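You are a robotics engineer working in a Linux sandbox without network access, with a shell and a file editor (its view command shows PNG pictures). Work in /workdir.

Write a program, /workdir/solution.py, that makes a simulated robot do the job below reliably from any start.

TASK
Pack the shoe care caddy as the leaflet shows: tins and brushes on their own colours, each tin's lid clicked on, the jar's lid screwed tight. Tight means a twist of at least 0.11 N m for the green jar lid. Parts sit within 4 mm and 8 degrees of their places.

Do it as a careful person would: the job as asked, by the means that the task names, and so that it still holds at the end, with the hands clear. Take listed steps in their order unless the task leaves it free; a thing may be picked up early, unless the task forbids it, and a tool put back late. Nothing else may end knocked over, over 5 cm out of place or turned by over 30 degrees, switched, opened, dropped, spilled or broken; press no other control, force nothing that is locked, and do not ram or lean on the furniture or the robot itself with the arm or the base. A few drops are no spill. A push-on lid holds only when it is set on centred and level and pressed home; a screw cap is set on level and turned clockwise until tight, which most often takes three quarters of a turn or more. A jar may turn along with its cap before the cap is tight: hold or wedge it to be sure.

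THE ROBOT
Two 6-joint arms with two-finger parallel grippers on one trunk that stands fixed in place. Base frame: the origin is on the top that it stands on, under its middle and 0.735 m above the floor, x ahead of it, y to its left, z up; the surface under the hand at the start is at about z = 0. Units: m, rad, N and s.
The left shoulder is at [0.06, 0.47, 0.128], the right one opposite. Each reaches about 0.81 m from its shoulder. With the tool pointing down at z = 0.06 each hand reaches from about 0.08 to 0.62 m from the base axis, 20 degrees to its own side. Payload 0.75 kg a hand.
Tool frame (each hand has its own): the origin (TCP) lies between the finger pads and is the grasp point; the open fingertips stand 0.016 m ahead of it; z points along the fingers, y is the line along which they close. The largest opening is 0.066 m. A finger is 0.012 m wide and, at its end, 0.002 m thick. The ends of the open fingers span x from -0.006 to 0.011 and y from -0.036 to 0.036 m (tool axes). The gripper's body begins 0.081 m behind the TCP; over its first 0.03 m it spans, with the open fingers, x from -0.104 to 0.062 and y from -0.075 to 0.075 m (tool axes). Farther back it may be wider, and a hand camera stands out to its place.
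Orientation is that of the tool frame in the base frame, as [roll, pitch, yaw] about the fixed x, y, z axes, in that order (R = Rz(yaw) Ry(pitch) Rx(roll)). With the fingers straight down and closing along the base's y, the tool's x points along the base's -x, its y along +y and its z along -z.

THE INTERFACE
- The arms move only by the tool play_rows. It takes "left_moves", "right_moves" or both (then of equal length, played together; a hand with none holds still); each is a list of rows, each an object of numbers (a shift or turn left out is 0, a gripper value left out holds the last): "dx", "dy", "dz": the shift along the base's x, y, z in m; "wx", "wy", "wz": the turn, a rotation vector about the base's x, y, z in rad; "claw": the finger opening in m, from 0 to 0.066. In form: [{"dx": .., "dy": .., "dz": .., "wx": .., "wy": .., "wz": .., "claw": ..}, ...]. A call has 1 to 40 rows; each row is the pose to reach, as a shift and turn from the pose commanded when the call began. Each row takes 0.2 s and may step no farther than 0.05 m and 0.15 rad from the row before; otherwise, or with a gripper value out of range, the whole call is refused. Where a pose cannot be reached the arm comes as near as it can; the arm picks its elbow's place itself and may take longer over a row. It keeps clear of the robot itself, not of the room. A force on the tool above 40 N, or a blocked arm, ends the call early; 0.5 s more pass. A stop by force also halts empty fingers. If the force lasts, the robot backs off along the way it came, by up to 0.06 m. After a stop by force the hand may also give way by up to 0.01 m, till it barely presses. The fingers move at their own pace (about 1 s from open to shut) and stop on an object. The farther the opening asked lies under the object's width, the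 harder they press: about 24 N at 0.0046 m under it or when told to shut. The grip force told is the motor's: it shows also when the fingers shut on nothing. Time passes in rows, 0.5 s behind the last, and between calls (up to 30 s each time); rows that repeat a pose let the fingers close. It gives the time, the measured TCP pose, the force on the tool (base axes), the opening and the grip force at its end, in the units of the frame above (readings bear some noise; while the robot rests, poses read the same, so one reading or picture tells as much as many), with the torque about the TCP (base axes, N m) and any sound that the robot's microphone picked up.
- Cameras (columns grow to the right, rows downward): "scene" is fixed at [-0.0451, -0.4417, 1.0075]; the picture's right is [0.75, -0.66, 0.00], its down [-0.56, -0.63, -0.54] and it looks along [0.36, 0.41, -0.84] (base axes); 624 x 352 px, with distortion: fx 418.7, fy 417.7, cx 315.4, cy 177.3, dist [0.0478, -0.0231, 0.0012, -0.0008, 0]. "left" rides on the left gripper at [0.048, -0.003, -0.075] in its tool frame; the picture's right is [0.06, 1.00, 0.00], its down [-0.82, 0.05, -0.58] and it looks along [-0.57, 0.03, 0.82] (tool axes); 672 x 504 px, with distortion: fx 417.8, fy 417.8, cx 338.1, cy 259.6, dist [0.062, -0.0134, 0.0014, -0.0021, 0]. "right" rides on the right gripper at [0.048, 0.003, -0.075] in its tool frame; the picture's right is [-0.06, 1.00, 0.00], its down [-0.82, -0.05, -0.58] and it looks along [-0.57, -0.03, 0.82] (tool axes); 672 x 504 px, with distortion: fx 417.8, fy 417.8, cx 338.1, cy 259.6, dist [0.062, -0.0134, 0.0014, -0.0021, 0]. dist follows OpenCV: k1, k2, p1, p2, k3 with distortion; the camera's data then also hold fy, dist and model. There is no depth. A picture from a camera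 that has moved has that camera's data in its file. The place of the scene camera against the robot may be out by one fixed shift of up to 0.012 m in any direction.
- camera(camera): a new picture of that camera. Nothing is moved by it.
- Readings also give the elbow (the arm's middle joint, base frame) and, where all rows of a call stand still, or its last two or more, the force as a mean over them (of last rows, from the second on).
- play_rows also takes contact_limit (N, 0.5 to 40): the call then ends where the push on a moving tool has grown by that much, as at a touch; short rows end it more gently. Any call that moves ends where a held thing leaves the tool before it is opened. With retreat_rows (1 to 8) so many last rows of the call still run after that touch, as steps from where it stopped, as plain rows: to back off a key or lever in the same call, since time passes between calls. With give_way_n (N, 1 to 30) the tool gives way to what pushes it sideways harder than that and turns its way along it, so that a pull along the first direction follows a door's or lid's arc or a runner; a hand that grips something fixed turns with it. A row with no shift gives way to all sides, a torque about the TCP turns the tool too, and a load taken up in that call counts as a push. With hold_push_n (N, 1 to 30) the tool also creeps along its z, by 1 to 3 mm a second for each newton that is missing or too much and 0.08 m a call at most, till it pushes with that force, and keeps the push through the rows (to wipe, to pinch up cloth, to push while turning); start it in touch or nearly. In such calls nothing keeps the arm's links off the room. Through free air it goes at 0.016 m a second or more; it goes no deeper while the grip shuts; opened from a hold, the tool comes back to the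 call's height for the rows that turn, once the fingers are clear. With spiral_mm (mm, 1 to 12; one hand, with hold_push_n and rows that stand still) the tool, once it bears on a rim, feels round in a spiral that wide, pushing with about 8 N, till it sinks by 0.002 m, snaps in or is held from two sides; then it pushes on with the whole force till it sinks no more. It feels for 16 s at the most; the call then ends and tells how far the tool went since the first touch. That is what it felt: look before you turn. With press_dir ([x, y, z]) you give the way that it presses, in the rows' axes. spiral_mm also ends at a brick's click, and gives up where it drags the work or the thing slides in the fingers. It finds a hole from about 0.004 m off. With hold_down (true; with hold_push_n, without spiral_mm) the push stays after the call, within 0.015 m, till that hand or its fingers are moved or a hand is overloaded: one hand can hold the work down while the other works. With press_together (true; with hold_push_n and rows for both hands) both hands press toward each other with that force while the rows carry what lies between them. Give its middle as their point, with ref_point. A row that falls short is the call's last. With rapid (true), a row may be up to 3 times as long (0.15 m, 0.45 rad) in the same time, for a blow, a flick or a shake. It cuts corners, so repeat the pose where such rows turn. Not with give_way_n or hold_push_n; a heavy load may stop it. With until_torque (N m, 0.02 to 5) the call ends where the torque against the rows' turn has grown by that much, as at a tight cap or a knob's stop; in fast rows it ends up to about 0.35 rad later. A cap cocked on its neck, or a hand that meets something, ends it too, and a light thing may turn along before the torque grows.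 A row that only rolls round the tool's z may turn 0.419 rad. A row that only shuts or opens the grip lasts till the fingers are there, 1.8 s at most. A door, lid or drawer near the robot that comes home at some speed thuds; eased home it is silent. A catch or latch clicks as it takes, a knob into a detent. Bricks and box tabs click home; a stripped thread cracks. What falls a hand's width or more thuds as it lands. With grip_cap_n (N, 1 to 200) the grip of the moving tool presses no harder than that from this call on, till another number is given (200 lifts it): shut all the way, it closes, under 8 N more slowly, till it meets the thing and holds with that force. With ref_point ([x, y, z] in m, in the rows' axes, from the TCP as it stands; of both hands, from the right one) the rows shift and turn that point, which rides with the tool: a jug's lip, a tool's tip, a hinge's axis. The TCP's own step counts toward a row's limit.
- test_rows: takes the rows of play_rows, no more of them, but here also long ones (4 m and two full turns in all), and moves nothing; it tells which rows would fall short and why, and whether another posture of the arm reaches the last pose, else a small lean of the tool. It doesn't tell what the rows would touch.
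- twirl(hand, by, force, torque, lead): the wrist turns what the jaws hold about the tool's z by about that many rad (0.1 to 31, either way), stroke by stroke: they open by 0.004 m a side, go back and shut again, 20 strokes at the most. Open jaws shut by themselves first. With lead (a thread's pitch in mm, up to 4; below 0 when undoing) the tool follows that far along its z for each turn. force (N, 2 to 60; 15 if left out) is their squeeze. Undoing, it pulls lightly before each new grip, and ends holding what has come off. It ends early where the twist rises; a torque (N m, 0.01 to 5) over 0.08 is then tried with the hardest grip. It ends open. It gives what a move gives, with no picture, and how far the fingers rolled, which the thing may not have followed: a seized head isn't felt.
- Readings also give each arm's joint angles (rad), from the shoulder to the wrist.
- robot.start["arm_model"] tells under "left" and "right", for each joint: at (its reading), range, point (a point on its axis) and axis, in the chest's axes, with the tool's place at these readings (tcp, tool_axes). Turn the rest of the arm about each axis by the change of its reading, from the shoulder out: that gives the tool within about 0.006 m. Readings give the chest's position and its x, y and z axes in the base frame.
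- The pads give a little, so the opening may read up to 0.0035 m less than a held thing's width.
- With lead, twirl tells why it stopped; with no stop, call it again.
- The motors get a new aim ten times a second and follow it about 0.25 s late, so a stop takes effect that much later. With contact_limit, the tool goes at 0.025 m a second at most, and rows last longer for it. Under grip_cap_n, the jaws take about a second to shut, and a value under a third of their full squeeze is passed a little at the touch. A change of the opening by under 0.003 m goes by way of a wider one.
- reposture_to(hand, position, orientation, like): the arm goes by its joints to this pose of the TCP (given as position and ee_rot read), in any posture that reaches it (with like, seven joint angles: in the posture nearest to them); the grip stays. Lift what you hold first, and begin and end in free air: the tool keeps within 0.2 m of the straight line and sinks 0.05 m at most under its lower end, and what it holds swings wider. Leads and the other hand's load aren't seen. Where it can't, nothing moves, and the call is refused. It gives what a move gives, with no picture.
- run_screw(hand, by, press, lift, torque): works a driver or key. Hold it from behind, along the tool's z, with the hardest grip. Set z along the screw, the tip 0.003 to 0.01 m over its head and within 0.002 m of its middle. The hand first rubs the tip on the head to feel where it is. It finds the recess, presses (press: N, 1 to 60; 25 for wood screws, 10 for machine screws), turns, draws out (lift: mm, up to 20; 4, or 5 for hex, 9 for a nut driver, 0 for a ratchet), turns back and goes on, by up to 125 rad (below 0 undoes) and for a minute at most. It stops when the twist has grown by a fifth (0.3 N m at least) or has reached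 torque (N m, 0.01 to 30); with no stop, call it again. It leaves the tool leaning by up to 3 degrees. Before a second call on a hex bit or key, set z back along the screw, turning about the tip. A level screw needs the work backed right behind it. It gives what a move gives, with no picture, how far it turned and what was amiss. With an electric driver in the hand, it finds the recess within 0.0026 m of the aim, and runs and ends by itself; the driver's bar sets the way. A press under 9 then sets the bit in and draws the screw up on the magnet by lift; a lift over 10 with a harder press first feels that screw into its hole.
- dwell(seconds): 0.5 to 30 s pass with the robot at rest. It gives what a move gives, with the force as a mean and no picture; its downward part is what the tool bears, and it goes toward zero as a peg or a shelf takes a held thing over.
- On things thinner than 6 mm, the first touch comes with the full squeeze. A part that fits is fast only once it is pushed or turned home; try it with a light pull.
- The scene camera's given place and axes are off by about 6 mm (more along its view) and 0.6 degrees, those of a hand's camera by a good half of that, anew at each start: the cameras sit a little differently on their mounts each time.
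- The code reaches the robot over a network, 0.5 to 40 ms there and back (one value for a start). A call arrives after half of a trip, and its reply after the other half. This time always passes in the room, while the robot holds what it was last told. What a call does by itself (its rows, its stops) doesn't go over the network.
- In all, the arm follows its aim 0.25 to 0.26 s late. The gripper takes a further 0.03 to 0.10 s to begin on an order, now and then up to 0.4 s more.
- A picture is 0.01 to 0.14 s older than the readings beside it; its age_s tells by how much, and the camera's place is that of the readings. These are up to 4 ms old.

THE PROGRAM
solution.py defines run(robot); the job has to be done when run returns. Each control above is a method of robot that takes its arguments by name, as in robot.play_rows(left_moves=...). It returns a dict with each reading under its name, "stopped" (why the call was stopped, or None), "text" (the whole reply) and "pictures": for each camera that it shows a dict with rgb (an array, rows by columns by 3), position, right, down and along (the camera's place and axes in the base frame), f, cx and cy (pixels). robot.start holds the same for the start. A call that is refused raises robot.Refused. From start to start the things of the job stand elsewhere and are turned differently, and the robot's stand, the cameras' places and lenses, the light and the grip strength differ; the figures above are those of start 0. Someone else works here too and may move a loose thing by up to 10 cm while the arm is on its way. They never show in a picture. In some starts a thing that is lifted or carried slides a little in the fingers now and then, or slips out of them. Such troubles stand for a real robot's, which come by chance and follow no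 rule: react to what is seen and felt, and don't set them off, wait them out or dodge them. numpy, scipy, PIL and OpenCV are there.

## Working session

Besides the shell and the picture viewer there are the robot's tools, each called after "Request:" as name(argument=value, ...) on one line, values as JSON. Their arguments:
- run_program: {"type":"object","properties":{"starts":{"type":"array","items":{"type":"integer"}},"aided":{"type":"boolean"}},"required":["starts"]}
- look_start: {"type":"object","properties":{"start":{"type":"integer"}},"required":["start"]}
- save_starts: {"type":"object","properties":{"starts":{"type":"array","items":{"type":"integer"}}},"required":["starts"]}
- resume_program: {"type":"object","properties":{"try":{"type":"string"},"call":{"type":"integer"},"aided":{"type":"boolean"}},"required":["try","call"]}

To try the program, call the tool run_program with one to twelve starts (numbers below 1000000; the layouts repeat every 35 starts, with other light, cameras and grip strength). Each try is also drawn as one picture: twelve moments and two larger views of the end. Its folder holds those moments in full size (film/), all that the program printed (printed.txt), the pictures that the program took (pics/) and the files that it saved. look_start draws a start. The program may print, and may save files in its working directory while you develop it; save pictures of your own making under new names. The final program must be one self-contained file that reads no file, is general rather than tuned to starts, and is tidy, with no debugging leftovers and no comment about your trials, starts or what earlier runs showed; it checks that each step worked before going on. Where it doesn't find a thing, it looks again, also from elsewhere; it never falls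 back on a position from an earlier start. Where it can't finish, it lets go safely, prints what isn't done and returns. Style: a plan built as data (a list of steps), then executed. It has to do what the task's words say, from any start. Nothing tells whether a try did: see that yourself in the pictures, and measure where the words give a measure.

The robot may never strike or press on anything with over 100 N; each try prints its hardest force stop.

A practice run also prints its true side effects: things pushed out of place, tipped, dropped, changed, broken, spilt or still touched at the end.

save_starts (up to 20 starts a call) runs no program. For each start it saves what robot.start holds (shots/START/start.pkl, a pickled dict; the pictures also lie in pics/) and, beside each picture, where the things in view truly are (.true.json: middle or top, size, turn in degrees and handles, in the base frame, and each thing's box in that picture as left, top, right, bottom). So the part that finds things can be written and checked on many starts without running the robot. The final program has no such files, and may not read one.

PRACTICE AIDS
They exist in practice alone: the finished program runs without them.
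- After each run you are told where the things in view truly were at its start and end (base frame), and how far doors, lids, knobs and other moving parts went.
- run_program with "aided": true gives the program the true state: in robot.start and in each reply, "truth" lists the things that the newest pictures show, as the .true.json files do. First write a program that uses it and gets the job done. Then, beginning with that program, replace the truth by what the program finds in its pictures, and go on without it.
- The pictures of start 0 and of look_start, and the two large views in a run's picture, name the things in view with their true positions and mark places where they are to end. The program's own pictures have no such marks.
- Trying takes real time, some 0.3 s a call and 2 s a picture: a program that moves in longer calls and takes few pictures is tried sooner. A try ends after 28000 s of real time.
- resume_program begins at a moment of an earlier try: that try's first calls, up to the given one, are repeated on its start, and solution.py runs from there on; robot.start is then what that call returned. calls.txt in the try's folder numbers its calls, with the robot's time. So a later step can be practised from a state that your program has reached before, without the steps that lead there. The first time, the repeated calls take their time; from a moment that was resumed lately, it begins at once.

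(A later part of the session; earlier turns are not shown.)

```bash
cd /workdir && ls && wc -l src/*.py && cat build.sh par.sh && cat src/a_math.py src/b_arm.py
```

```text
__pycache__
an1.py
build.sh
bundle.py
cal1.txt
cal2.pkl
cal3.pkl
cam.py
camerr.py
crops.py
data.py
dev.py
devlog.py
devx.py
dump.py
edges.py
errm.py
errm2.py
errm3.py
exp1.py
exp2.py
exp3.py
exp4.py
f1.py
f10.py
f2.py
f3.py
f4.py
f5.py
f6.py
f7.py
f8.py
f9.py
fake.py
fitcal.py
fric.py
fric2.py
g1.py
g2.py
g3.py
g4.py
kin.py
lay.py
lib.py
p1.py
paintpix.pkl
paintpix2.pkl
par.sh
pics
pix.npy
poses.pkl
runs
shots
solution.py
src
start0
t1.py
t2.py
t3.py
tools.py
truth_all.json
tune.py
v
views.pkl
   85 src/a_math.py
  177 src/b_arm.py
   31 src/c00_paints.py
  100 src/c0_shapes.py
   90 src/c1_room.py
  126 src/d_models.py
  230 src/e_vision.py
  153 src/f_find.py
  237 src/g_cell.py
  214 src/h_pack.py
 1443 total
#!/bin/bash
# usage: build.sh [extra files]  -> lib.py (sources only) and solution.py (sources + extras)
cd /workdir
: > lib.py
for f in src/*.py; do cat $f >> lib.py; printf '\n\n' >> lib.py; done
if [ $# -gt 0 ]; then cat lib.py "$@" > solution.py; fi
#!/bin/bash
export OMP_NUM_THREADS=1 OPENBLAS_NUM_THREADS=1
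python3 $1 0 1 2 3 5 6 > /tmp/a.txt 2>&1 & python3 $1 8 9 12 21 27 29 >/tmp/b.txt 2>&1; wait; cat /tmp/a.txt /tmp/b.txt
import cv2
import numpy as np
from scipy.ndimage import gaussian_filter
from scipy.spatial import ConvexHull
from scipy.spatial.distance import cdist
from scipy.spatial.transform import Rotation

MM = 0.001
DEG = np.pi / 180
X, Y, Z = np.eye(3)


# ---------------------------------------------------------------- poses

def spin(vector):
    """Rotation matrices of rotation vectors."""
    vector = np.asarray(vector, float)
    return Rotation.from_rotvec(vector.reshape(-1, 3)).as_matrix().reshape(vector.shape + (3,))


def unspin(matrix):
    """Rotation vectors of rotation matrices."""
    return Rotation.from_matrix(matrix.reshape(-1, 3, 3)).as_rotvec().reshape(matrix.shape[:-1])


def about(axis, angle):
    return spin(np.multiply.outer(angle, axis))


def pose(place=(0, 0, 0), axes=np.eye(3)):
    place, axes = np.asarray(place, float), np.asarray(axes)
    frame = np.zeros(np.broadcast_shapes(place.shape[:-1], axes.shape[:-2]) + (4, 4))
    frame[..., :3, :3], frame[..., :3, 3], frame[..., 3, 3] = axes, place, 1
    return frame


def at(frame):
    return frame[..., :3, 3]


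def axes_of(frame):
    return frame[..., :3, :3]


def inverse(frame):
    back = np.swapaxes(axes_of(frame), -1, -2)
    return pose(-np.einsum('...ij,...j->...i', back, at(frame)), back)


def carry(frame, points):
    """Points given in a frame (or in many), seen from outside it."""
    return points @ np.swapaxes(axes_of(frame), -1, -2) + at(frame)[..., None, :]


def nudge(frame, twist):
    """The frame shifted by twist[:3] and turned about its own origin by twist[3:]."""
    twist = np.asarray(twist, float)
    return pose(at(frame) + twist[..., :3], spin(twist[..., 3:]) @ axes_of(frame))


def twist_between(start, end):
    turn = axes_of(end) @ np.swapaxes(axes_of(start), -1, -2)
    return np.concatenate([at(end) - at(start), unspin(turn)], -1)


def shifted(frame, shift):
    return pose(at(frame) + shift, axes_of(frame))


def size(vector):
    return np.linalg.norm(vector, axis=-1)


def unit(vector):
    vector = np.asarray(vector, float)
    return vector / (size(vector)[..., None] + 1e-12)


def tool_axes(yaw=0.0, pitch=0.0, roll=0.0):
    """Fingers down, leaning by pitch toward the heading yaw, where the hand camera also looks."""
    return about(Z, yaw) @ about(-Y, pitch) @ about(X, roll) @ np.diag([-1.0, 1.0, -1.0])


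def wrap(angle):
    return (angle + np.pi) % (2 * np.pi) - np.pi
# ---------------------------------------------------------------- arms

UPPER_ARM = np.array([0.06, 0.0, 0.3])
FOREARM, HAND = 0.3, 0.2
FLANGE = np.array([[0.0, 0.0, 1.0], [0.0, 1.0, 0.0], [-1.0, 0.0, 0.0]])
REAL_JOINTS = [0, 1, 3, 4, 5, 6]
COUNT = 0.00154
WIDE = 0.066
CADDY_GUESS = np.array([0.33, 0.0, 0.0])


def chain(q):
    """Tool pose, elbow and wrist, all measured from the shoulder."""
    q = np.asarray(q)
    upper = about(Z, q[..., 0]) @ about(Y, q[..., 1])
    fore = upper @ about(Y, q[..., 2] - np.pi / 2)
    hand = fore @ about(X, q[..., 3]) @ about(Y, q[..., 4]) @ about(X, q[..., 5])
    elbow = upper @ UPPER_ARM
    wrist = elbow + FOREARM * fore[..., 0]
    return pose(wrist + HAND * hand[..., 0], hand @ FLANGE), elbow, wrist


def unchain(tool):
    """Elbow-up joint angles for tool poses measured from the shoulder; nan where out of reach."""
    wrist = at(tool) - HAND * tool[..., :3, 2]
    out, far, upper = np.hypot(wrist[..., 0], wrist[..., 1]), size(wrist), size(UPPER_ARM)
    kink = np.arctan2(UPPER_ARM[0], UPPER_ARM[2])
    cosine = (far ** 2 - upper ** 2 - FOREARM ** 2) / (2 * upper * FOREARM)
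    bend = np.arccos(np.clip(cosine, -1, 1))
    waist = np.arctan2(wrist[..., 1], wrist[..., 0])
    lean = np.arctan2(out, wrist[..., 2]) - np.arctan2(FOREARM * np.sin(bend), upper + FOREARM * np.cos(bend))
    fore = about(Z, waist) @ about(Y, lean + bend - np.pi / 2)
    m = np.swapaxes(fore, -1, -2) @ axes_of(tool) @ FLANGE.T
    q = np.stack([waist, lean - kink, bend + kink, np.arctan2(m[..., 1, 0], -m[..., 2, 0]),
                  np.arccos(np.clip(m[..., 0, 0], -1, 1)), np.arctan2(m[..., 0, 1], m[..., 0, 2])], -1)
    return np.where((np.abs(cosine) < 1)[..., None], q, np.nan)


class ArmModel:
    """Where an arm's camera truly is at given joint readings, learnt from every sight of the caddy.

    Unknown are the six joints' zeros, the shoulder's place and the camera's seat on the hand.
    """

    def __init__(self, base, mount):
        self.first_base, self.first_mount, self.sights = base, mount, []
        self.prior = np.diag(np.r_[0.05, 0.03, 0.03, 0.06, 0.05, 0.06, 0.04, 0.04, 0.008,
                                   [0.004] * 3, [0.006] * 3] ** -2.0)
        self.errors, self.doubt = np.zeros(15), np.linalg.inv(self.prior)

    @property
    def offsets(self):
        return self.errors[:6]

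    @property
    def base(self):
        return self.first_base + self.errors[6:9]

    @property
    def mount(self):
        return nudge(self.first_mount, self.errors[9:])

    def eyes(self, q):
        """For rows of readings: the camera's poses, their slopes by the unknowns, and their scatter."""
        errors = self.errors + np.vstack([np.zeros(15), 1e-5 * np.eye(15)])[:, None]
        eyes = shifted(chain(q + errors[..., :6])[0], self.first_base + errors[..., 6:9]) \
            @ nudge(self.first_mount, errors[..., 9:])
        slopes = np.moveaxis(twist_between(eyes[0], eyes[1:]), 0, -1) / 1e-5
        scatter = slopes[..., :6] @ np.swapaxes(slopes[..., :6], 1, 2) * (0.6 * COUNT) ** 2
        return eyes[0], slopes, scatter + spread(0.2 * MM, 5e-4)

    def expect(self, q):
        """The camera's pose at these readings, and the doubt about it."""
        (eye,), (slopes,), (scatter,) = self.eyes(q[None])
        return eye, slopes @ self.doubt @ slopes.T + scatter

    def learn(self, q, eye, known):
        self.sights.append((q, eye, known))
        q, seen, known = map(np.array, zip(*self.sights))
        for attempt in range(3):
            eyes, slopes, scatter = self.eyes(q)
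            misses = twist_between(eyes, seen)
            weights = np.linalg.solve(np.eye(6) + known @ scatter, known)
            if attempt:
                weights /= 1 + np.einsum('ni,nij,nj->n', misses, weights, misses)[:, None, None] / 20
            self.doubt = np.linalg.inv(self.prior + (np.swapaxes(slopes, 1, 2) @ weights @ slopes).sum(0))
            pull = np.einsum('nia,nij,nj->a', slopes, weights, misses)
            self.errors = self.errors + self.doubt @ (pull - self.prior @ self.errors)


class Arm:
    """One arm. Angles are the read ones, mirrored for the left arm; poses are true ones, in the caddy's frame.

    The motors' friction gives each joint a dead band. Moves lead the aim by that band and
    then take it back, so that the joint lands on its mark and does not creep afterwards.
    """

    def __init__(self, robot, side):
        model = robot.start['arm_model'][side]
        self.robot, self.side, self.reply = robot, side, robot.start
        self.mirror = np.array([-1, 1, 1, -1, 1, -1]) if side == 'left' else np.ones(6)
        self.limits = np.sort(np.array(model['range'])[REAL_JOINTS] * self.mirror[:, None], 1)
        self.shoulder = np.add(model['point'][1], robot.start['chest position'])
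        self.band = np.array([3.5, 17.0, 7.0, 3.0, 3.5, 3.5]) * 1e-3
        self.slack = np.zeros(6)
        self.model = ArmModel(self.shoulder - CADDY_GUESS, self.read_mount())
        self.drift, self.gain = np.eye(4), None
        self.held, self.grip, self.width = None, np.eye(4), 0.0
        self.rest = np.array([0.3, -0.15, 1.45, 0.0, 1.75, 0.0]) * [self.mirror[0], 1, 1, 1, 1, 1]

    def read_mount(self):
        read = pose(self.reply[self.side + '_position'],
                    Rotation.from_euler('xyz', self.reply[self.side + '_ee_rot']).as_matrix())
        return inverse(read) @ picture_pose(self.reply['pictures'][self.side])

    @property
    def q(self):
        return np.array(self.reply[self.side + '_joint angles'])[REAL_JOINTS] * self.mirror

    @property
    def opening(self):
        return self.reply[self.side + '_opening']

    def tool(self, q=None):
        q = self.q if q is None else q
        return self.drift @ shifted(chain(q + self.model.offsets)[0], self.model.base)

    def solve(self, tool):
        return unchain(shifted(inverse(self.drift) @ tool, -self.model.base)) - self.model.offsets

    def line(self, start, end, step):
        """Joint angles along the straight way between two tool poses."""
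        twist = twist_between(start, end)
        count = int(max(size(twist[:3]), 0.15 * size(twist[3:])) / step) + 3
        return self.solve(nudge(start, np.outer(np.arange(1, count + 1) / count, twist)))

    def play(self, aims, claw=None, **options):
        """Sends joint aims as rows, in as many calls as it takes; returns why it stopped, if it did."""
        frames = chain(np.vstack([self.q + self.slack, aims]))[0]
        rows = [frames[0]]
        for end in frames[1:]:
            start, twist = rows[-1], twist_between(rows[-1], end)
            count = int(max(size(twist[:3]) / 0.045, size(twist[3:]) / 0.14)) + 1
            rows += [nudge(start, twist * (i + 1) / count) for i in range(count)]
        for first in range(1, len(rows), 40):
            twists = twist_between(rows[first - 1], np.array(rows[first:first + 40]))
            moves = [dict(zip(('dx', 'dy', 'dz', 'wx', 'wy', 'wz'), map(float, twist))) for twist in twists]
            if claw is not None:
                moves = [dict(move, claw=float(claw)) for move in moves]
            self.reply = self.robot.play_rows(**{self.side + '_moves': moves}, **options)
            if self.reply['stopped']:
                return self.reply['stopped']
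        return None

    def claw(self, opening, **options):
        self.reply = self.robot.play_rows(**{self.side + '_moves': [{'claw': float(opening)}] * 2}, **options)

    def follow(self, path, touching=False, rest=2, **options):
        """Runs along joint angles. When touching, what is left short stays on the books as a push."""
        start, path = self.q, np.atleast_2d(path)
        mark, way, aims = start.copy(), np.zeros(6), []
        for q in path:
            moved = np.abs(q - mark) > 0.6 * COUNT
            way, mark = np.where(moved, np.sign(q - mark), way), np.where(moved, q, mark)
            aims.append(q + way * self.band)
        stopped = self.play(aims + [aims[-1]] * rest + [path[-1]], **options)
        left = path[-1] - self.q
        slid = (way != 0) & (np.abs(self.q - start) > COUNT)
        self.slack = np.zeros(6) if stopped else left if touching else np.where(slid, 0, left - way * np.abs(left))
        return stopped

    def inch(self, point, shift, **options):
        """Shifts a point that rides with the tool by a few mm, with those three joints that move most finely."""
        q, joints, step = self.q, [1, 3, 4], np.zeros(6)
        slopes = (carry(self.tool(q + 1e-4 * np.eye(6)[joints]) @ inverse(self.tool()), point[None])[:, 0] - point) / 1e-4
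        step[joints] = np.linalg.solve(slopes @ slopes.T + 0.025 ** 2 * np.eye(3), slopes @ shift)
        return self.follow(q + np.outer([0.25, 0.5, 0.75, 1], step), **options)
```

```bash
cd /workdir && cat src/c00_paints.py src/c0_shapes.py src/c1_room.py src/d_models.py
```

```text
# ---------------------------------------------------------------- paints

GLINT = (205, 200, 190)

# Colour, scatter of its brightness, depth of its shadows, gloss and scatter of its hue.
PAINTS = {
    'any': ((185, 172, 148), 0.15, 0.45, 0.02, 0.08),
    'table': ((216, 203, 173), 0.08, 0.1, 0.008, 0.015),
    'mat': ((138, 149, 148), 0.06, 0.1, 0.001, 0.015),
    'wood': ((163, 112, 71), 0.08, 0.14, 0.003, 0.015),
    'hole': ((58, 35, 16), 0.27, 0.13, 0.001, 0.02),
    'red': ((162, 62, 50), 0.1, 0.15, 0.012, 0.035),
    'blue': ((65, 88, 125), 0.1, 0.17, 0.02, 0.025),
    'yellow': ((212, 165, 52), 0.1, 0.12, 0.015, 0.03),
    'black': ((82, 77, 67), 0.3, 0.1, 0.01, 0.015),
    'cream': ((206, 189, 151), 0.06, 0.08, 0.008, 0.015),
    'red wax': ((112, 66, 53), 0.08, 0.04, 0.006, 0.02),
    'blue wax': ((75, 72, 75), 0.08, 0.04, 0.006, 0.02),
    'yellow wax': ((187, 125, 62), 0.08, 0.04, 0.008, 0.02),
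    'white': ((221, 210, 184), 0.1, 0.25, 0.008, 0.02),
    'green': ((72, 102, 70), 0.1, 0.12, 0.005, 0.035),
    'label': ((70, 88, 64), 0.22, 0.08, 0.05, 0.02),
    'teal': ((48, 108, 97), 0.3, 0.06, 0.004, 0.025),
    'purple': ((92, 60, 104), 0.3, 0.14, 0.012, 0.035),
    'grey': ((208, 194, 164), 0.1, 0.35, 0.005, 0.018),
    'beech': ((195, 149, 91), 0.08, 0.14, 0.004, 0.027),
    'bristle': ((88, 76, 62), 0.15, 0.1, 0.008, 0.015),
    'orange': ((188, 100, 50), 0.09, 0.08, 0.015, 0.035),
    'soot': ((28, 26, 21), 0.35, 0.15, 0.001, 0.02),
    'tan': ((100, 86, 58), 0.4, 0.15, 0.004, 0.025),
}
# ---------------------------------------------------------------- shapes

def slab(z, length, width, corner=0.0, x=0.0, y=0.0):
    """Corners of a level rectangle, rounded by corner. All sizes of shapes are given in mm."""
    steps = int(min(10, np.ceil(2.5 * np.sqrt(corner))))
    angles = (np.arange(4)[:, None] + np.linspace(0, 1, steps + 1)) * np.pi / 2
    hubs = np.array([[1, 1], [-1, 1], [-1, -1], [1, -1]]) * (np.array([length, width]) / 2 - corner)
    rim = (hubs[:, None] + corner * np.stack([np.cos(angles), np.sin(angles)], -1)).reshape(-1, 2)
    return np.c_[rim + [x, y], np.full(len(rim), z)]


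def disc(z, diameter, x=0.0, y=0.0):
    return slab(z, diameter, diameter, diameter / 2, x, y)


class Part:
    """A convex body of one paint. A mark is paint only: it neither hides nor blocks."""

    def __init__(self, paint, *corners, mark=False):
        self.paint, self.mark = list(PAINTS).index(paint), mark
        self.hull = ConvexHull(np.unique(np.vstack(corners).round(4), axis=0) * MM)
        self.corners = self.hull.points[self.hull.vertices]
        self.planes = np.unique(self.hull.equations.round(6), axis=0)

    def height(self, points):
        """How far points lie outside."""
        return (points @ self.planes[:, :3].T + self.planes[:, 3]).max(-1)

    def hides(self, points, eye, margin):
        near = points @ self.planes[:, :3].T + self.planes[:, 3] - margin
        far = self.planes[:, :3] @ eye + self.planes[:, 3] - margin
        cross = near / np.where(np.abs(near - far) < 1e-12, 1e-12, near - far)
        enter, leave = np.where(near > 0, cross, 0).max(1), np.where(far > 0, cross, 1).min(1)
        return (enter < leave) & ~((near > 0) & (far > 0)).any(1)

    def edges(self, spacing):
        """Rows of: a point on an edge, its direction, the normals of the two faces, its length."""
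        rows, hull = [], self.hull
        for face, (ends, others) in enumerate(zip(hull.simplices, hull.neighbors)):
            for skip, other in enumerate(others):
                normals = hull.equations[[face, other], :3]
                if other > face and normals[0] @ normals[1] < 0.9999:
                    start, end = hull.points[np.delete(ends, skip)]
                    count = int(size(end - start) / spacing) + 1
                    rest = np.r_[unit(end - start), normals.ravel(), size(end - start) / count]
                    rows += [np.r_[start + (end - start) * (i + 0.5) / count, rest] for i in range(count)]
        return np.array(rows)

    def skin(self, spacing):
        """Points spread evenly over the faces, and their normals."""
        corners = self.hull.points[self.hull.simplices]
        areas = np.cumsum(size(np.cross(corners[:, 1] - corners[:, 0], corners[:, 2] - corners[:, 0]))) / 2
        order = np.arange(int(areas[-1] / spacing ** 2) + 1) + 0.5
        faces = np.searchsorted(areas, order / len(order) * areas[-1])
        out, across = np.sqrt(order * 0.7549 % 1), order * 0.5698 % 1
        shares = np.stack([1 - out, out * across, out * (1 - across)], 1)
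        return np.einsum('nk,nkd->nd', shares, corners[faces]), self.hull.equations[faces, :3]


def mark(paint, outline, inward=-Z):
    """A patch of paint with this outline, on a face that has the body on its inward side."""
    return Part(paint, outline - 0.05 * inward, outline + 0.5 * inward, mark=True)


class Shape:
    """A union of parts, with the edges and the skin by which pictures are matched."""

    def __init__(self, *parts, spacing=3 * MM):
        self.parts, self.spacing = parts, spacing
        self.solids = [part for part in parts if not part.mark]
        self.corners = np.vstack([part.corners for part in self.solids])
        self.low, self.high = self.corners.min(0), self.corners.max(0)
        self.middle, self.reach = (self.low + self.high) / 2, size(self.high - self.low) / 2
        edges, skin = [], []
        for part in parts:
            rows, (points, normals) = part.edges(spacing), part.skin(1.5 * spacing)
            edges.append(rows[self.height(rows[:, :3]) > -0.1 * MM])
            bare = np.min([other.height(points + 0.02 * MM * normals) for other in parts], 0) > 0
            skin.append(np.c_[points, normals, np.full(len(points), part.paint)][bare])
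        self.edges, skin = np.vstack(edges), np.vstack(skin)
        self.skin, self.normals, self.paints = skin[:, :3], skin[:, 3:6], skin[:, 6].astype(int)

    def height(self, points):
        return np.min([part.height(points) for part in self.solids], 0)

    def hides(self, points, eye, margin=-0.15 * MM):
        """Which points this shape hides from the eye; all are given in its own frame."""
        rays, hidden = unit(points - eye), np.zeros(len(points), bool)
        close = size(np.cross(rays, self.middle - eye)) < self.reach + margin
        for part in self.solids if close.any() else ():
            hidden[close] |= part.hides(points[close], eye, margin)
        return hidden

    def outline(self, eye):
        """The contours and creases that the eye sees, as rows of Part.edges."""
        rows = self.edges
        first, second = (((eye - rows[:, :3]) * rows[:, i:i + 3]).sum(1) > 0 for i in (6, 9))
        sharp = (rows[:, 6:9] * rows[:, 9:12]).sum(1) < 0.5
        rows = rows[(first != second) | (first & sharp)]
        return rows[~self.hides(rows[:, :3], eye)]
# ---------------------------------------------------------------- keeping clear

def finger_section(back):
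    """Corners of a finger's cross-section, so many mm back from its tip; y counts from the jaw's face."""
    return np.array([[x, y, 16.7 - back] for x in (-2.3 - 0.35 * back, 7.9 + 0.2 * back)
                     for y in (0.5 + 0.1 * back, 2.2 + 0.45 * back)])


def finger_balls(back):
    low, high = finger_section(back)[[0, 3]]
    radius = 0.57 * (high - low)[1]
    return [[x, (low + high)[1] / 2, low[2], radius] for x in np.linspace(low[0] + radius / 2, high[0] - radius / 2, 3)]


FINGER = [np.vstack([finger_section(0), finger_section(52)]) * MM,
          np.vstack([finger_section(50)] + [slab(z, 56, 25, x=1.5, y=17.5) for z in (-46, -56)]) * MM]
FINGER_BALLS = np.vstack([finger_balls(back) for back in (0.5, 4, 8, 13, 20, 29, 40, 52)]
                         + [[[-13, 19, -50, 16], [16, 19, -50, 16], [-6, 19, -68, 16], [8, 19, -68, 16]]]) * MM
PALM_BALLS = np.array([[x, y, -90, 23] for x in (-12, 10) for y in range(-63, 64, 21)]
                      + [[48, 0, -85, 23], [-13, 0, -115, 38], [-62, 0, -124, 28], [-92, 0, -114, 36],
                         [0, 0, -155, 40], [0, 0, -200, 44]]) * MM
ARM_RADII = np.r_[[0.056] * 4, [0.045] * 5]
ROOMY = 0.03


def hand_balls(opening):
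    finger = FINGER_BALLS + [0, opening / 2, 0, 0]
    return np.vstack([finger, finger * [1, -1, 1, 1], PALM_BALLS])


def body_balls(arm, q, hand):
    """Centres (pose, ball, xyz) and radii of the balls that wrap an arm and the given ones at its tool."""
    q = np.atleast_2d(q) + arm.model.offsets
    tool, elbow, wrist = chain(q)
    corner = about(Z, q[:, 0]) @ about(Y, q[:, 1]) @ Z * UPPER_ARM[2]
    links = [0.6 * corner, 0.8 * corner, corner, elbow] + list(np.linspace(elbow, wrist, 7)[1:-1])
    centres = np.concatenate([carry(tool, hand[:, :3]), np.stack(links, 1)], 1) + arm.model.base
    return centres.astype(np.float32), np.r_[hand[:, 3], ARM_RADII].astype(np.float32)


def gaps_to(bodies, centres, radii):
    """For each pose and each body (a shape and its pose): the room left to the balls, up to ROOMY."""
    gaps = np.full((len(centres), len(bodies)), ROOMY)
    low, high = (np.moveaxis(centres + side * (radii[:, None] + ROOMY), -1, 0).copy() for side in (-1, 1))
    least, most = low.min((1, 2)), high.max((1, 2))
    for index, (shape, frame) in enumerate(bodies):
        back = inverse(frame)
        for part in shape.solids:
            corners = carry(frame, part.corners)
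            start, end = corners.min(0), corners.max(0)
            if (start > most).any() or (end < least).any():
                continue
            near = low[2] < end[2]
            for axis in (0, 1):
                near &= (low[axis] < end[axis]) & (high[axis] > start[axis])
            poses, which = np.nonzero(near)
            np.minimum.at(gaps[:, index], poses, part.height(carry(back, centres[poses, which])) - radii[which])
    return gaps


def gap_between(centres, radii, other_centres, other_radii):
    """For each pose: the room left to one set of balls that stands still."""
    gaps = np.full(len(centres), ROOMY)
    middle = other_centres.mean(0)
    reach = (size(other_centres - middle) + other_radii).max() + ROOMY
    poses, which = np.nonzero(size(centres - middle) - radii < reach)
    if len(poses):
        apart = (cdist(centres[poses, which], other_centres) - other_radii).min(1) - radii[which]
        np.minimum.at(gaps, poses, apart)
    return gaps


def strain(arm, q):
    """How ill a posture suits fine work: near a joint's end, a straight elbow or a straight wrist; inf if barred."""
    room = np.minimum(q - arm.limits[:, 0], arm.limits[:, 1] - q).min(-1)
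    true = q + arm.model.offsets
    margins = np.stack([room - 0.03, true[..., 2] - 0.4, true[..., 4] - 0.2], -1)
    cost = (np.maximum(1 - margins / [0.15, 0.45, 0.5], 0) ** 2).sum(-1) + 0.25 * true[..., 3] ** 2
    return np.where((margins > 0).all(-1), cost, np.inf)


def stride(first, second):
    """Roughly how far the hand or any corner of it travels between two postures."""
    return size((second - first) * [0.5, 0.5, 0.4, 0.22, 0.22, 0.12])


def through(stops, step):
    """Joint angles along straight runs between stops, without the first."""
    return np.vstack([np.linspace(start, end, int(stride(start, end) / step) + 2)[1:]
                      for start, end in zip(stops, stops[1:])])
# ---------------------------------------------------------------- what stands on the table

MAT_TOP, DECK_TOP, RACK_TOP = 8 * MM, 31 * MM, 54 * MM

MAT = Part('mat', slab(0, 319.3, 879.3, x=9), slab(8, 319.3, 879.3, x=9))
CADDY = Shape(
    MAT, Part('wood', slab(5, 194, 320), slab(31, 194, 320)),
    Part('wood', slab(25, 44, 320, x=75), slab(54, 44, 320, x=75)),
    mark('red', disc(31, 51.5, -59, 115)), mark('blue', disc(31, 51.5, -59, 40)),
    mark('yellow', disc(31, 51.5, -59, -35)), mark('wood', slab(31, 45.6, 45.6, 0, -59, -115)),
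    mark('black', slab(31, 36.2, 114.4, 0, 11, 78)), mark('cream', slab(31, 36.2, 114.4, 0, 11, -78)),
    mark('hole', disc(54, 27.4, 75, -126)), mark('hole', slab(54, 21.4, 41.4, 0, 75, -60)),
    mark('hole', slab(54, 7.4, 24.8, 0, 75, 8)), mark('hole', disc(54, 14.2, 75, 70)),
    mark('hole', disc(54, 14.2, 75, 128)), spacing=7 * MM)

TABLE = Shape(Part('table', slab(-30, 802, 1205, x=-9, y=2.5), slab(0, 802, 1205, x=-9, y=2.5)), spacing=0.1)
WALLS = Shape(Part('table', slab(0, 1200, 200, y=705), slab(900, 1200, 200, y=705)),
              Part('table', slab(0, 200, 1600, x=492), slab(900, 200, 1600, x=492)), spacing=0.2)
LEAFLET = Shape(Part('any', slab(0, 194, 422, x=284), slab(266, 8, 422, x=284)), spacing=0.05)
FOG = Shape(Part('any', slab(-200, 700, 1200, x=40), slab(0, 700, 1200, x=40)), spacing=0.2)
POLE = Shape(Part('any', disc(0, 110), disc(650, 110), disc(650, 110, x=-200)), spacing=0.1)
PEDESTAL = Shape(Part('any', slab(0, 206, 206, 50), slab(25, 206, 206, 50)),
                 Part('any', disc(0, 150), disc(100, 150)), spacing=0.1)


# ---------------------------------------------------------------- the loose things

PAD = np.array([3.0, 0.0, 10.0]) * MM
ROUND = 24
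UPRIGHT, OVERTURNED, ON_SIDE = np.eye(3), about(X, np.pi), about(X, np.pi / 2)
ON_EDGE = about(Y, np.pi / 2)


class Kind:
    """A sort of thing: its shape, how many turns about its z leave it the same, how it can lie and be held.

    A pinch is a height on its axis, the axis along which the fingers close, the width there (mm) and a cost.
    """

    def __init__(self, shape, turns, rests, pinches):
        self.shape, self.turns, self.rests = shape, turns, np.array(rests)
        self.twins = pose(axes=about(Z, np.arange(turns) * 2 * np.pi / turns))
        self.lows = (self.rests[:, None] @ axes_of(self.twins))[:, :, 2].reshape(-1, 3)
        grips = []
        for height, closing, width, cost in pinches:
            ahead = -Z if closing[2] == 0 else X
            for pitch in np.arange(-180, 180, 15) * DEG:
                axes = about(closing, pitch) @ np.stack([np.cross(closing, ahead), closing, ahead], 1)
                tool = pose(height * MM * Z - axes @ PAD, axes)
                hand = hand_balls(width * MM)
                if (shape.height(carry(tool, hand[:, :3])) - hand[:, 3]).min() > -0.6 * MM:
                    grips.append((tool, width * MM, cost))
        self.grips, self.widths, self.costs = map(np.array, zip(*grips))


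def tin(colour):
    shape = Shape(Part(colour, disc(0, 50), disc(22, 50)), mark(colour + ' wax', disc(22, 46.5)))
    return Kind(shape, ROUND, [UPRIGHT, OVERTURNED, ON_SIDE], [(18.5, Y, 50, 0)])


def tin_lid(colour):
    shape = Shape(Part(colour, disc(0, 53.6), disc(9, 53.6), disc(10, 52)),
                  mark(colour, disc(10, 46.5)), mark(colour, disc(10, 43.5)))
    return Kind(shape, ROUND, [UPRIGHT], [(8.5, Y, 53.6, 0)])


def brush(back, bristles):
    levels = [(18, 2.5), (19, 0.8), (21.5, 0), (30.5, 0), (33, 0.8), (34, 3.5)]
    shape = Shape(Part(back, *(slab(z, 120 - 2 * inset, 40 - 2 * inset, 4.5 - inset) for z, inset in levels)),
                  Part(bristles, slab(0, 111, 34), slab(19, 111, 34)), spacing=4 * MM)
    return Kind(shape, 2, [UPRIGHT, OVERTURNED, ON_SIDE], [(27, Y, 40, 0)])


LABEL = np.array([[22, y, z] for y in (-16.8, 16.8) for z in (8.5, 29)])
JAR = Kind(Shape(Part('white', slab(0, 44, 44, 4), slab(35, 44, 44, 4), slab(37, 40, 40, 2)),
                 Part('white', disc(30, 36), disc(49, 36)),
                 *(mark('label', LABEL @ about(Z, k * np.pi / 2).T, about(Z, k * np.pi / 2) @ -X) for k in range(4))),
           4, [UPRIGHT, OVERTURNED, ON_SIDE], [(26, Y, 44, 0)])
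JAR_LID = Kind(Shape(Part('green', disc(0, 41), disc(14, 41))), ROUND, [UPRIGHT], [(10, Y, 41, 0)])
STICK = Kind(Shape(Part('teal', disc(0, 26), disc(51, 26)), Part('white', disc(51, 26), disc(76, 26), disc(78, 22.8))),
             ROUND, [UPRIGHT, ON_SIDE], [(58, Y, 26, 0)])
ERASER = Kind(Shape(Part('grey', slab(0, 40, 20, 1), slab(16, 40, 20, 1)),
                    Part('purple', slab(16, 40, 20, 1), slab(52, 40, 20, 1)),
                    Part('grey', slab(52, 40, 20, 1), slab(58, 40, 20, 1))),
              2, [UPRIGHT, ON_SIDE, ON_EDGE], [(46, Y, 20, 0), (46, X, 40, 0.1)])
DAUBER = Kind(Shape(Part('beech', disc(0, 13), disc(71, 13)), Part('beech', disc(70, 13), disc(78, 22.8), disc(85.5, 22.8)),
                    Part('bristle', disc(85.5, 22), disc(104, 26))),
              ROUND, [UPRIGHT, about(X, 86.4 * DEG)], [(52, Y, 13, 0), (98, Y, 25, 0.1)])
HORN = Kind(Shape(Part('orange', slab(0, 23, 4), slab(85, 38, 4), slab(110, 32, 4), slab(120, 12, 4))),
            2, [UPRIGHT, ON_SIDE], [(100, Y, 4, 0)])
BLOCK = Kind(Shape(Part('beech', slab(0, 45, 165), slab(30, 45, 165)), mark('hole', disc(30, 14.3, y=55)),
                   mark('hole', disc(30, 14.3)), mark('hole', slab(30, 7.4, 24.8, y=-55)), spacing=5 * MM),
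             1, [UPRIGHT], [(25, X, 45, 0)])


class Thing:
    """A loose thing: where it is, if known, and where it belongs: in a pocket with this rim, or on another thing."""

    def __init__(self, name, kind, place=(0, 0, 0), rim=0, turn=0, under=None):
        self.name, self.kind, self.shape, self.under = name, kind, kind.shape, under
        self.place, self.depth = pose(np.array(place) * MM, about(Z, turn * DEG)), (rim - place[2]) * MM
        self.frame, self.last_seen, self.packed = None, None, False

    @property
    def home(self):
        if self.under is None or not self.under.packed:
            return self.place
        return shifted(self.place, (at(self.under.frame) - at(self.place)) * [1, 1, 0])

    def lose(self):
        self.frame, self.last_seen, self.packed = None, at(self.frame), False


def parts_list():
    jar = Thing('jar', JAR, (-59, -115, 22), 31)
    things = [Thing('block', BLOCK),
              Thing('first dauber', DAUBER, (75, 128, 20), 54), Thing('second dauber', DAUBER, (75, 70, 20), 54),
              Thing('horn', HORN, (75, 8, 20), 54, 90), Thing('eraser', ERASER, (75, -60, 24), 54, 90),
              Thing('stick', STICK, (75, -126, 20), 54),
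              Thing('black brush', brush('black', 'soot'), (11, 78, 22), 31, 90),
              Thing('beige brush', brush('beech', 'tan'), (11, -78, 22), 31, 90),
              jar, Thing('jar lid', JAR_LID, (-59, -115, 62), 71, under=jar)]
    for colour, y in (('red', 115), ('blue', 40), ('yellow', -35)):
        things.append(Thing(colour + ' tin', tin(colour), (-59, y, 22), 31))
        things.append(Thing(colour + ' lid', tin_lid(colour), (-59, y, 37), 44, under=things[-1]))
    return things
```

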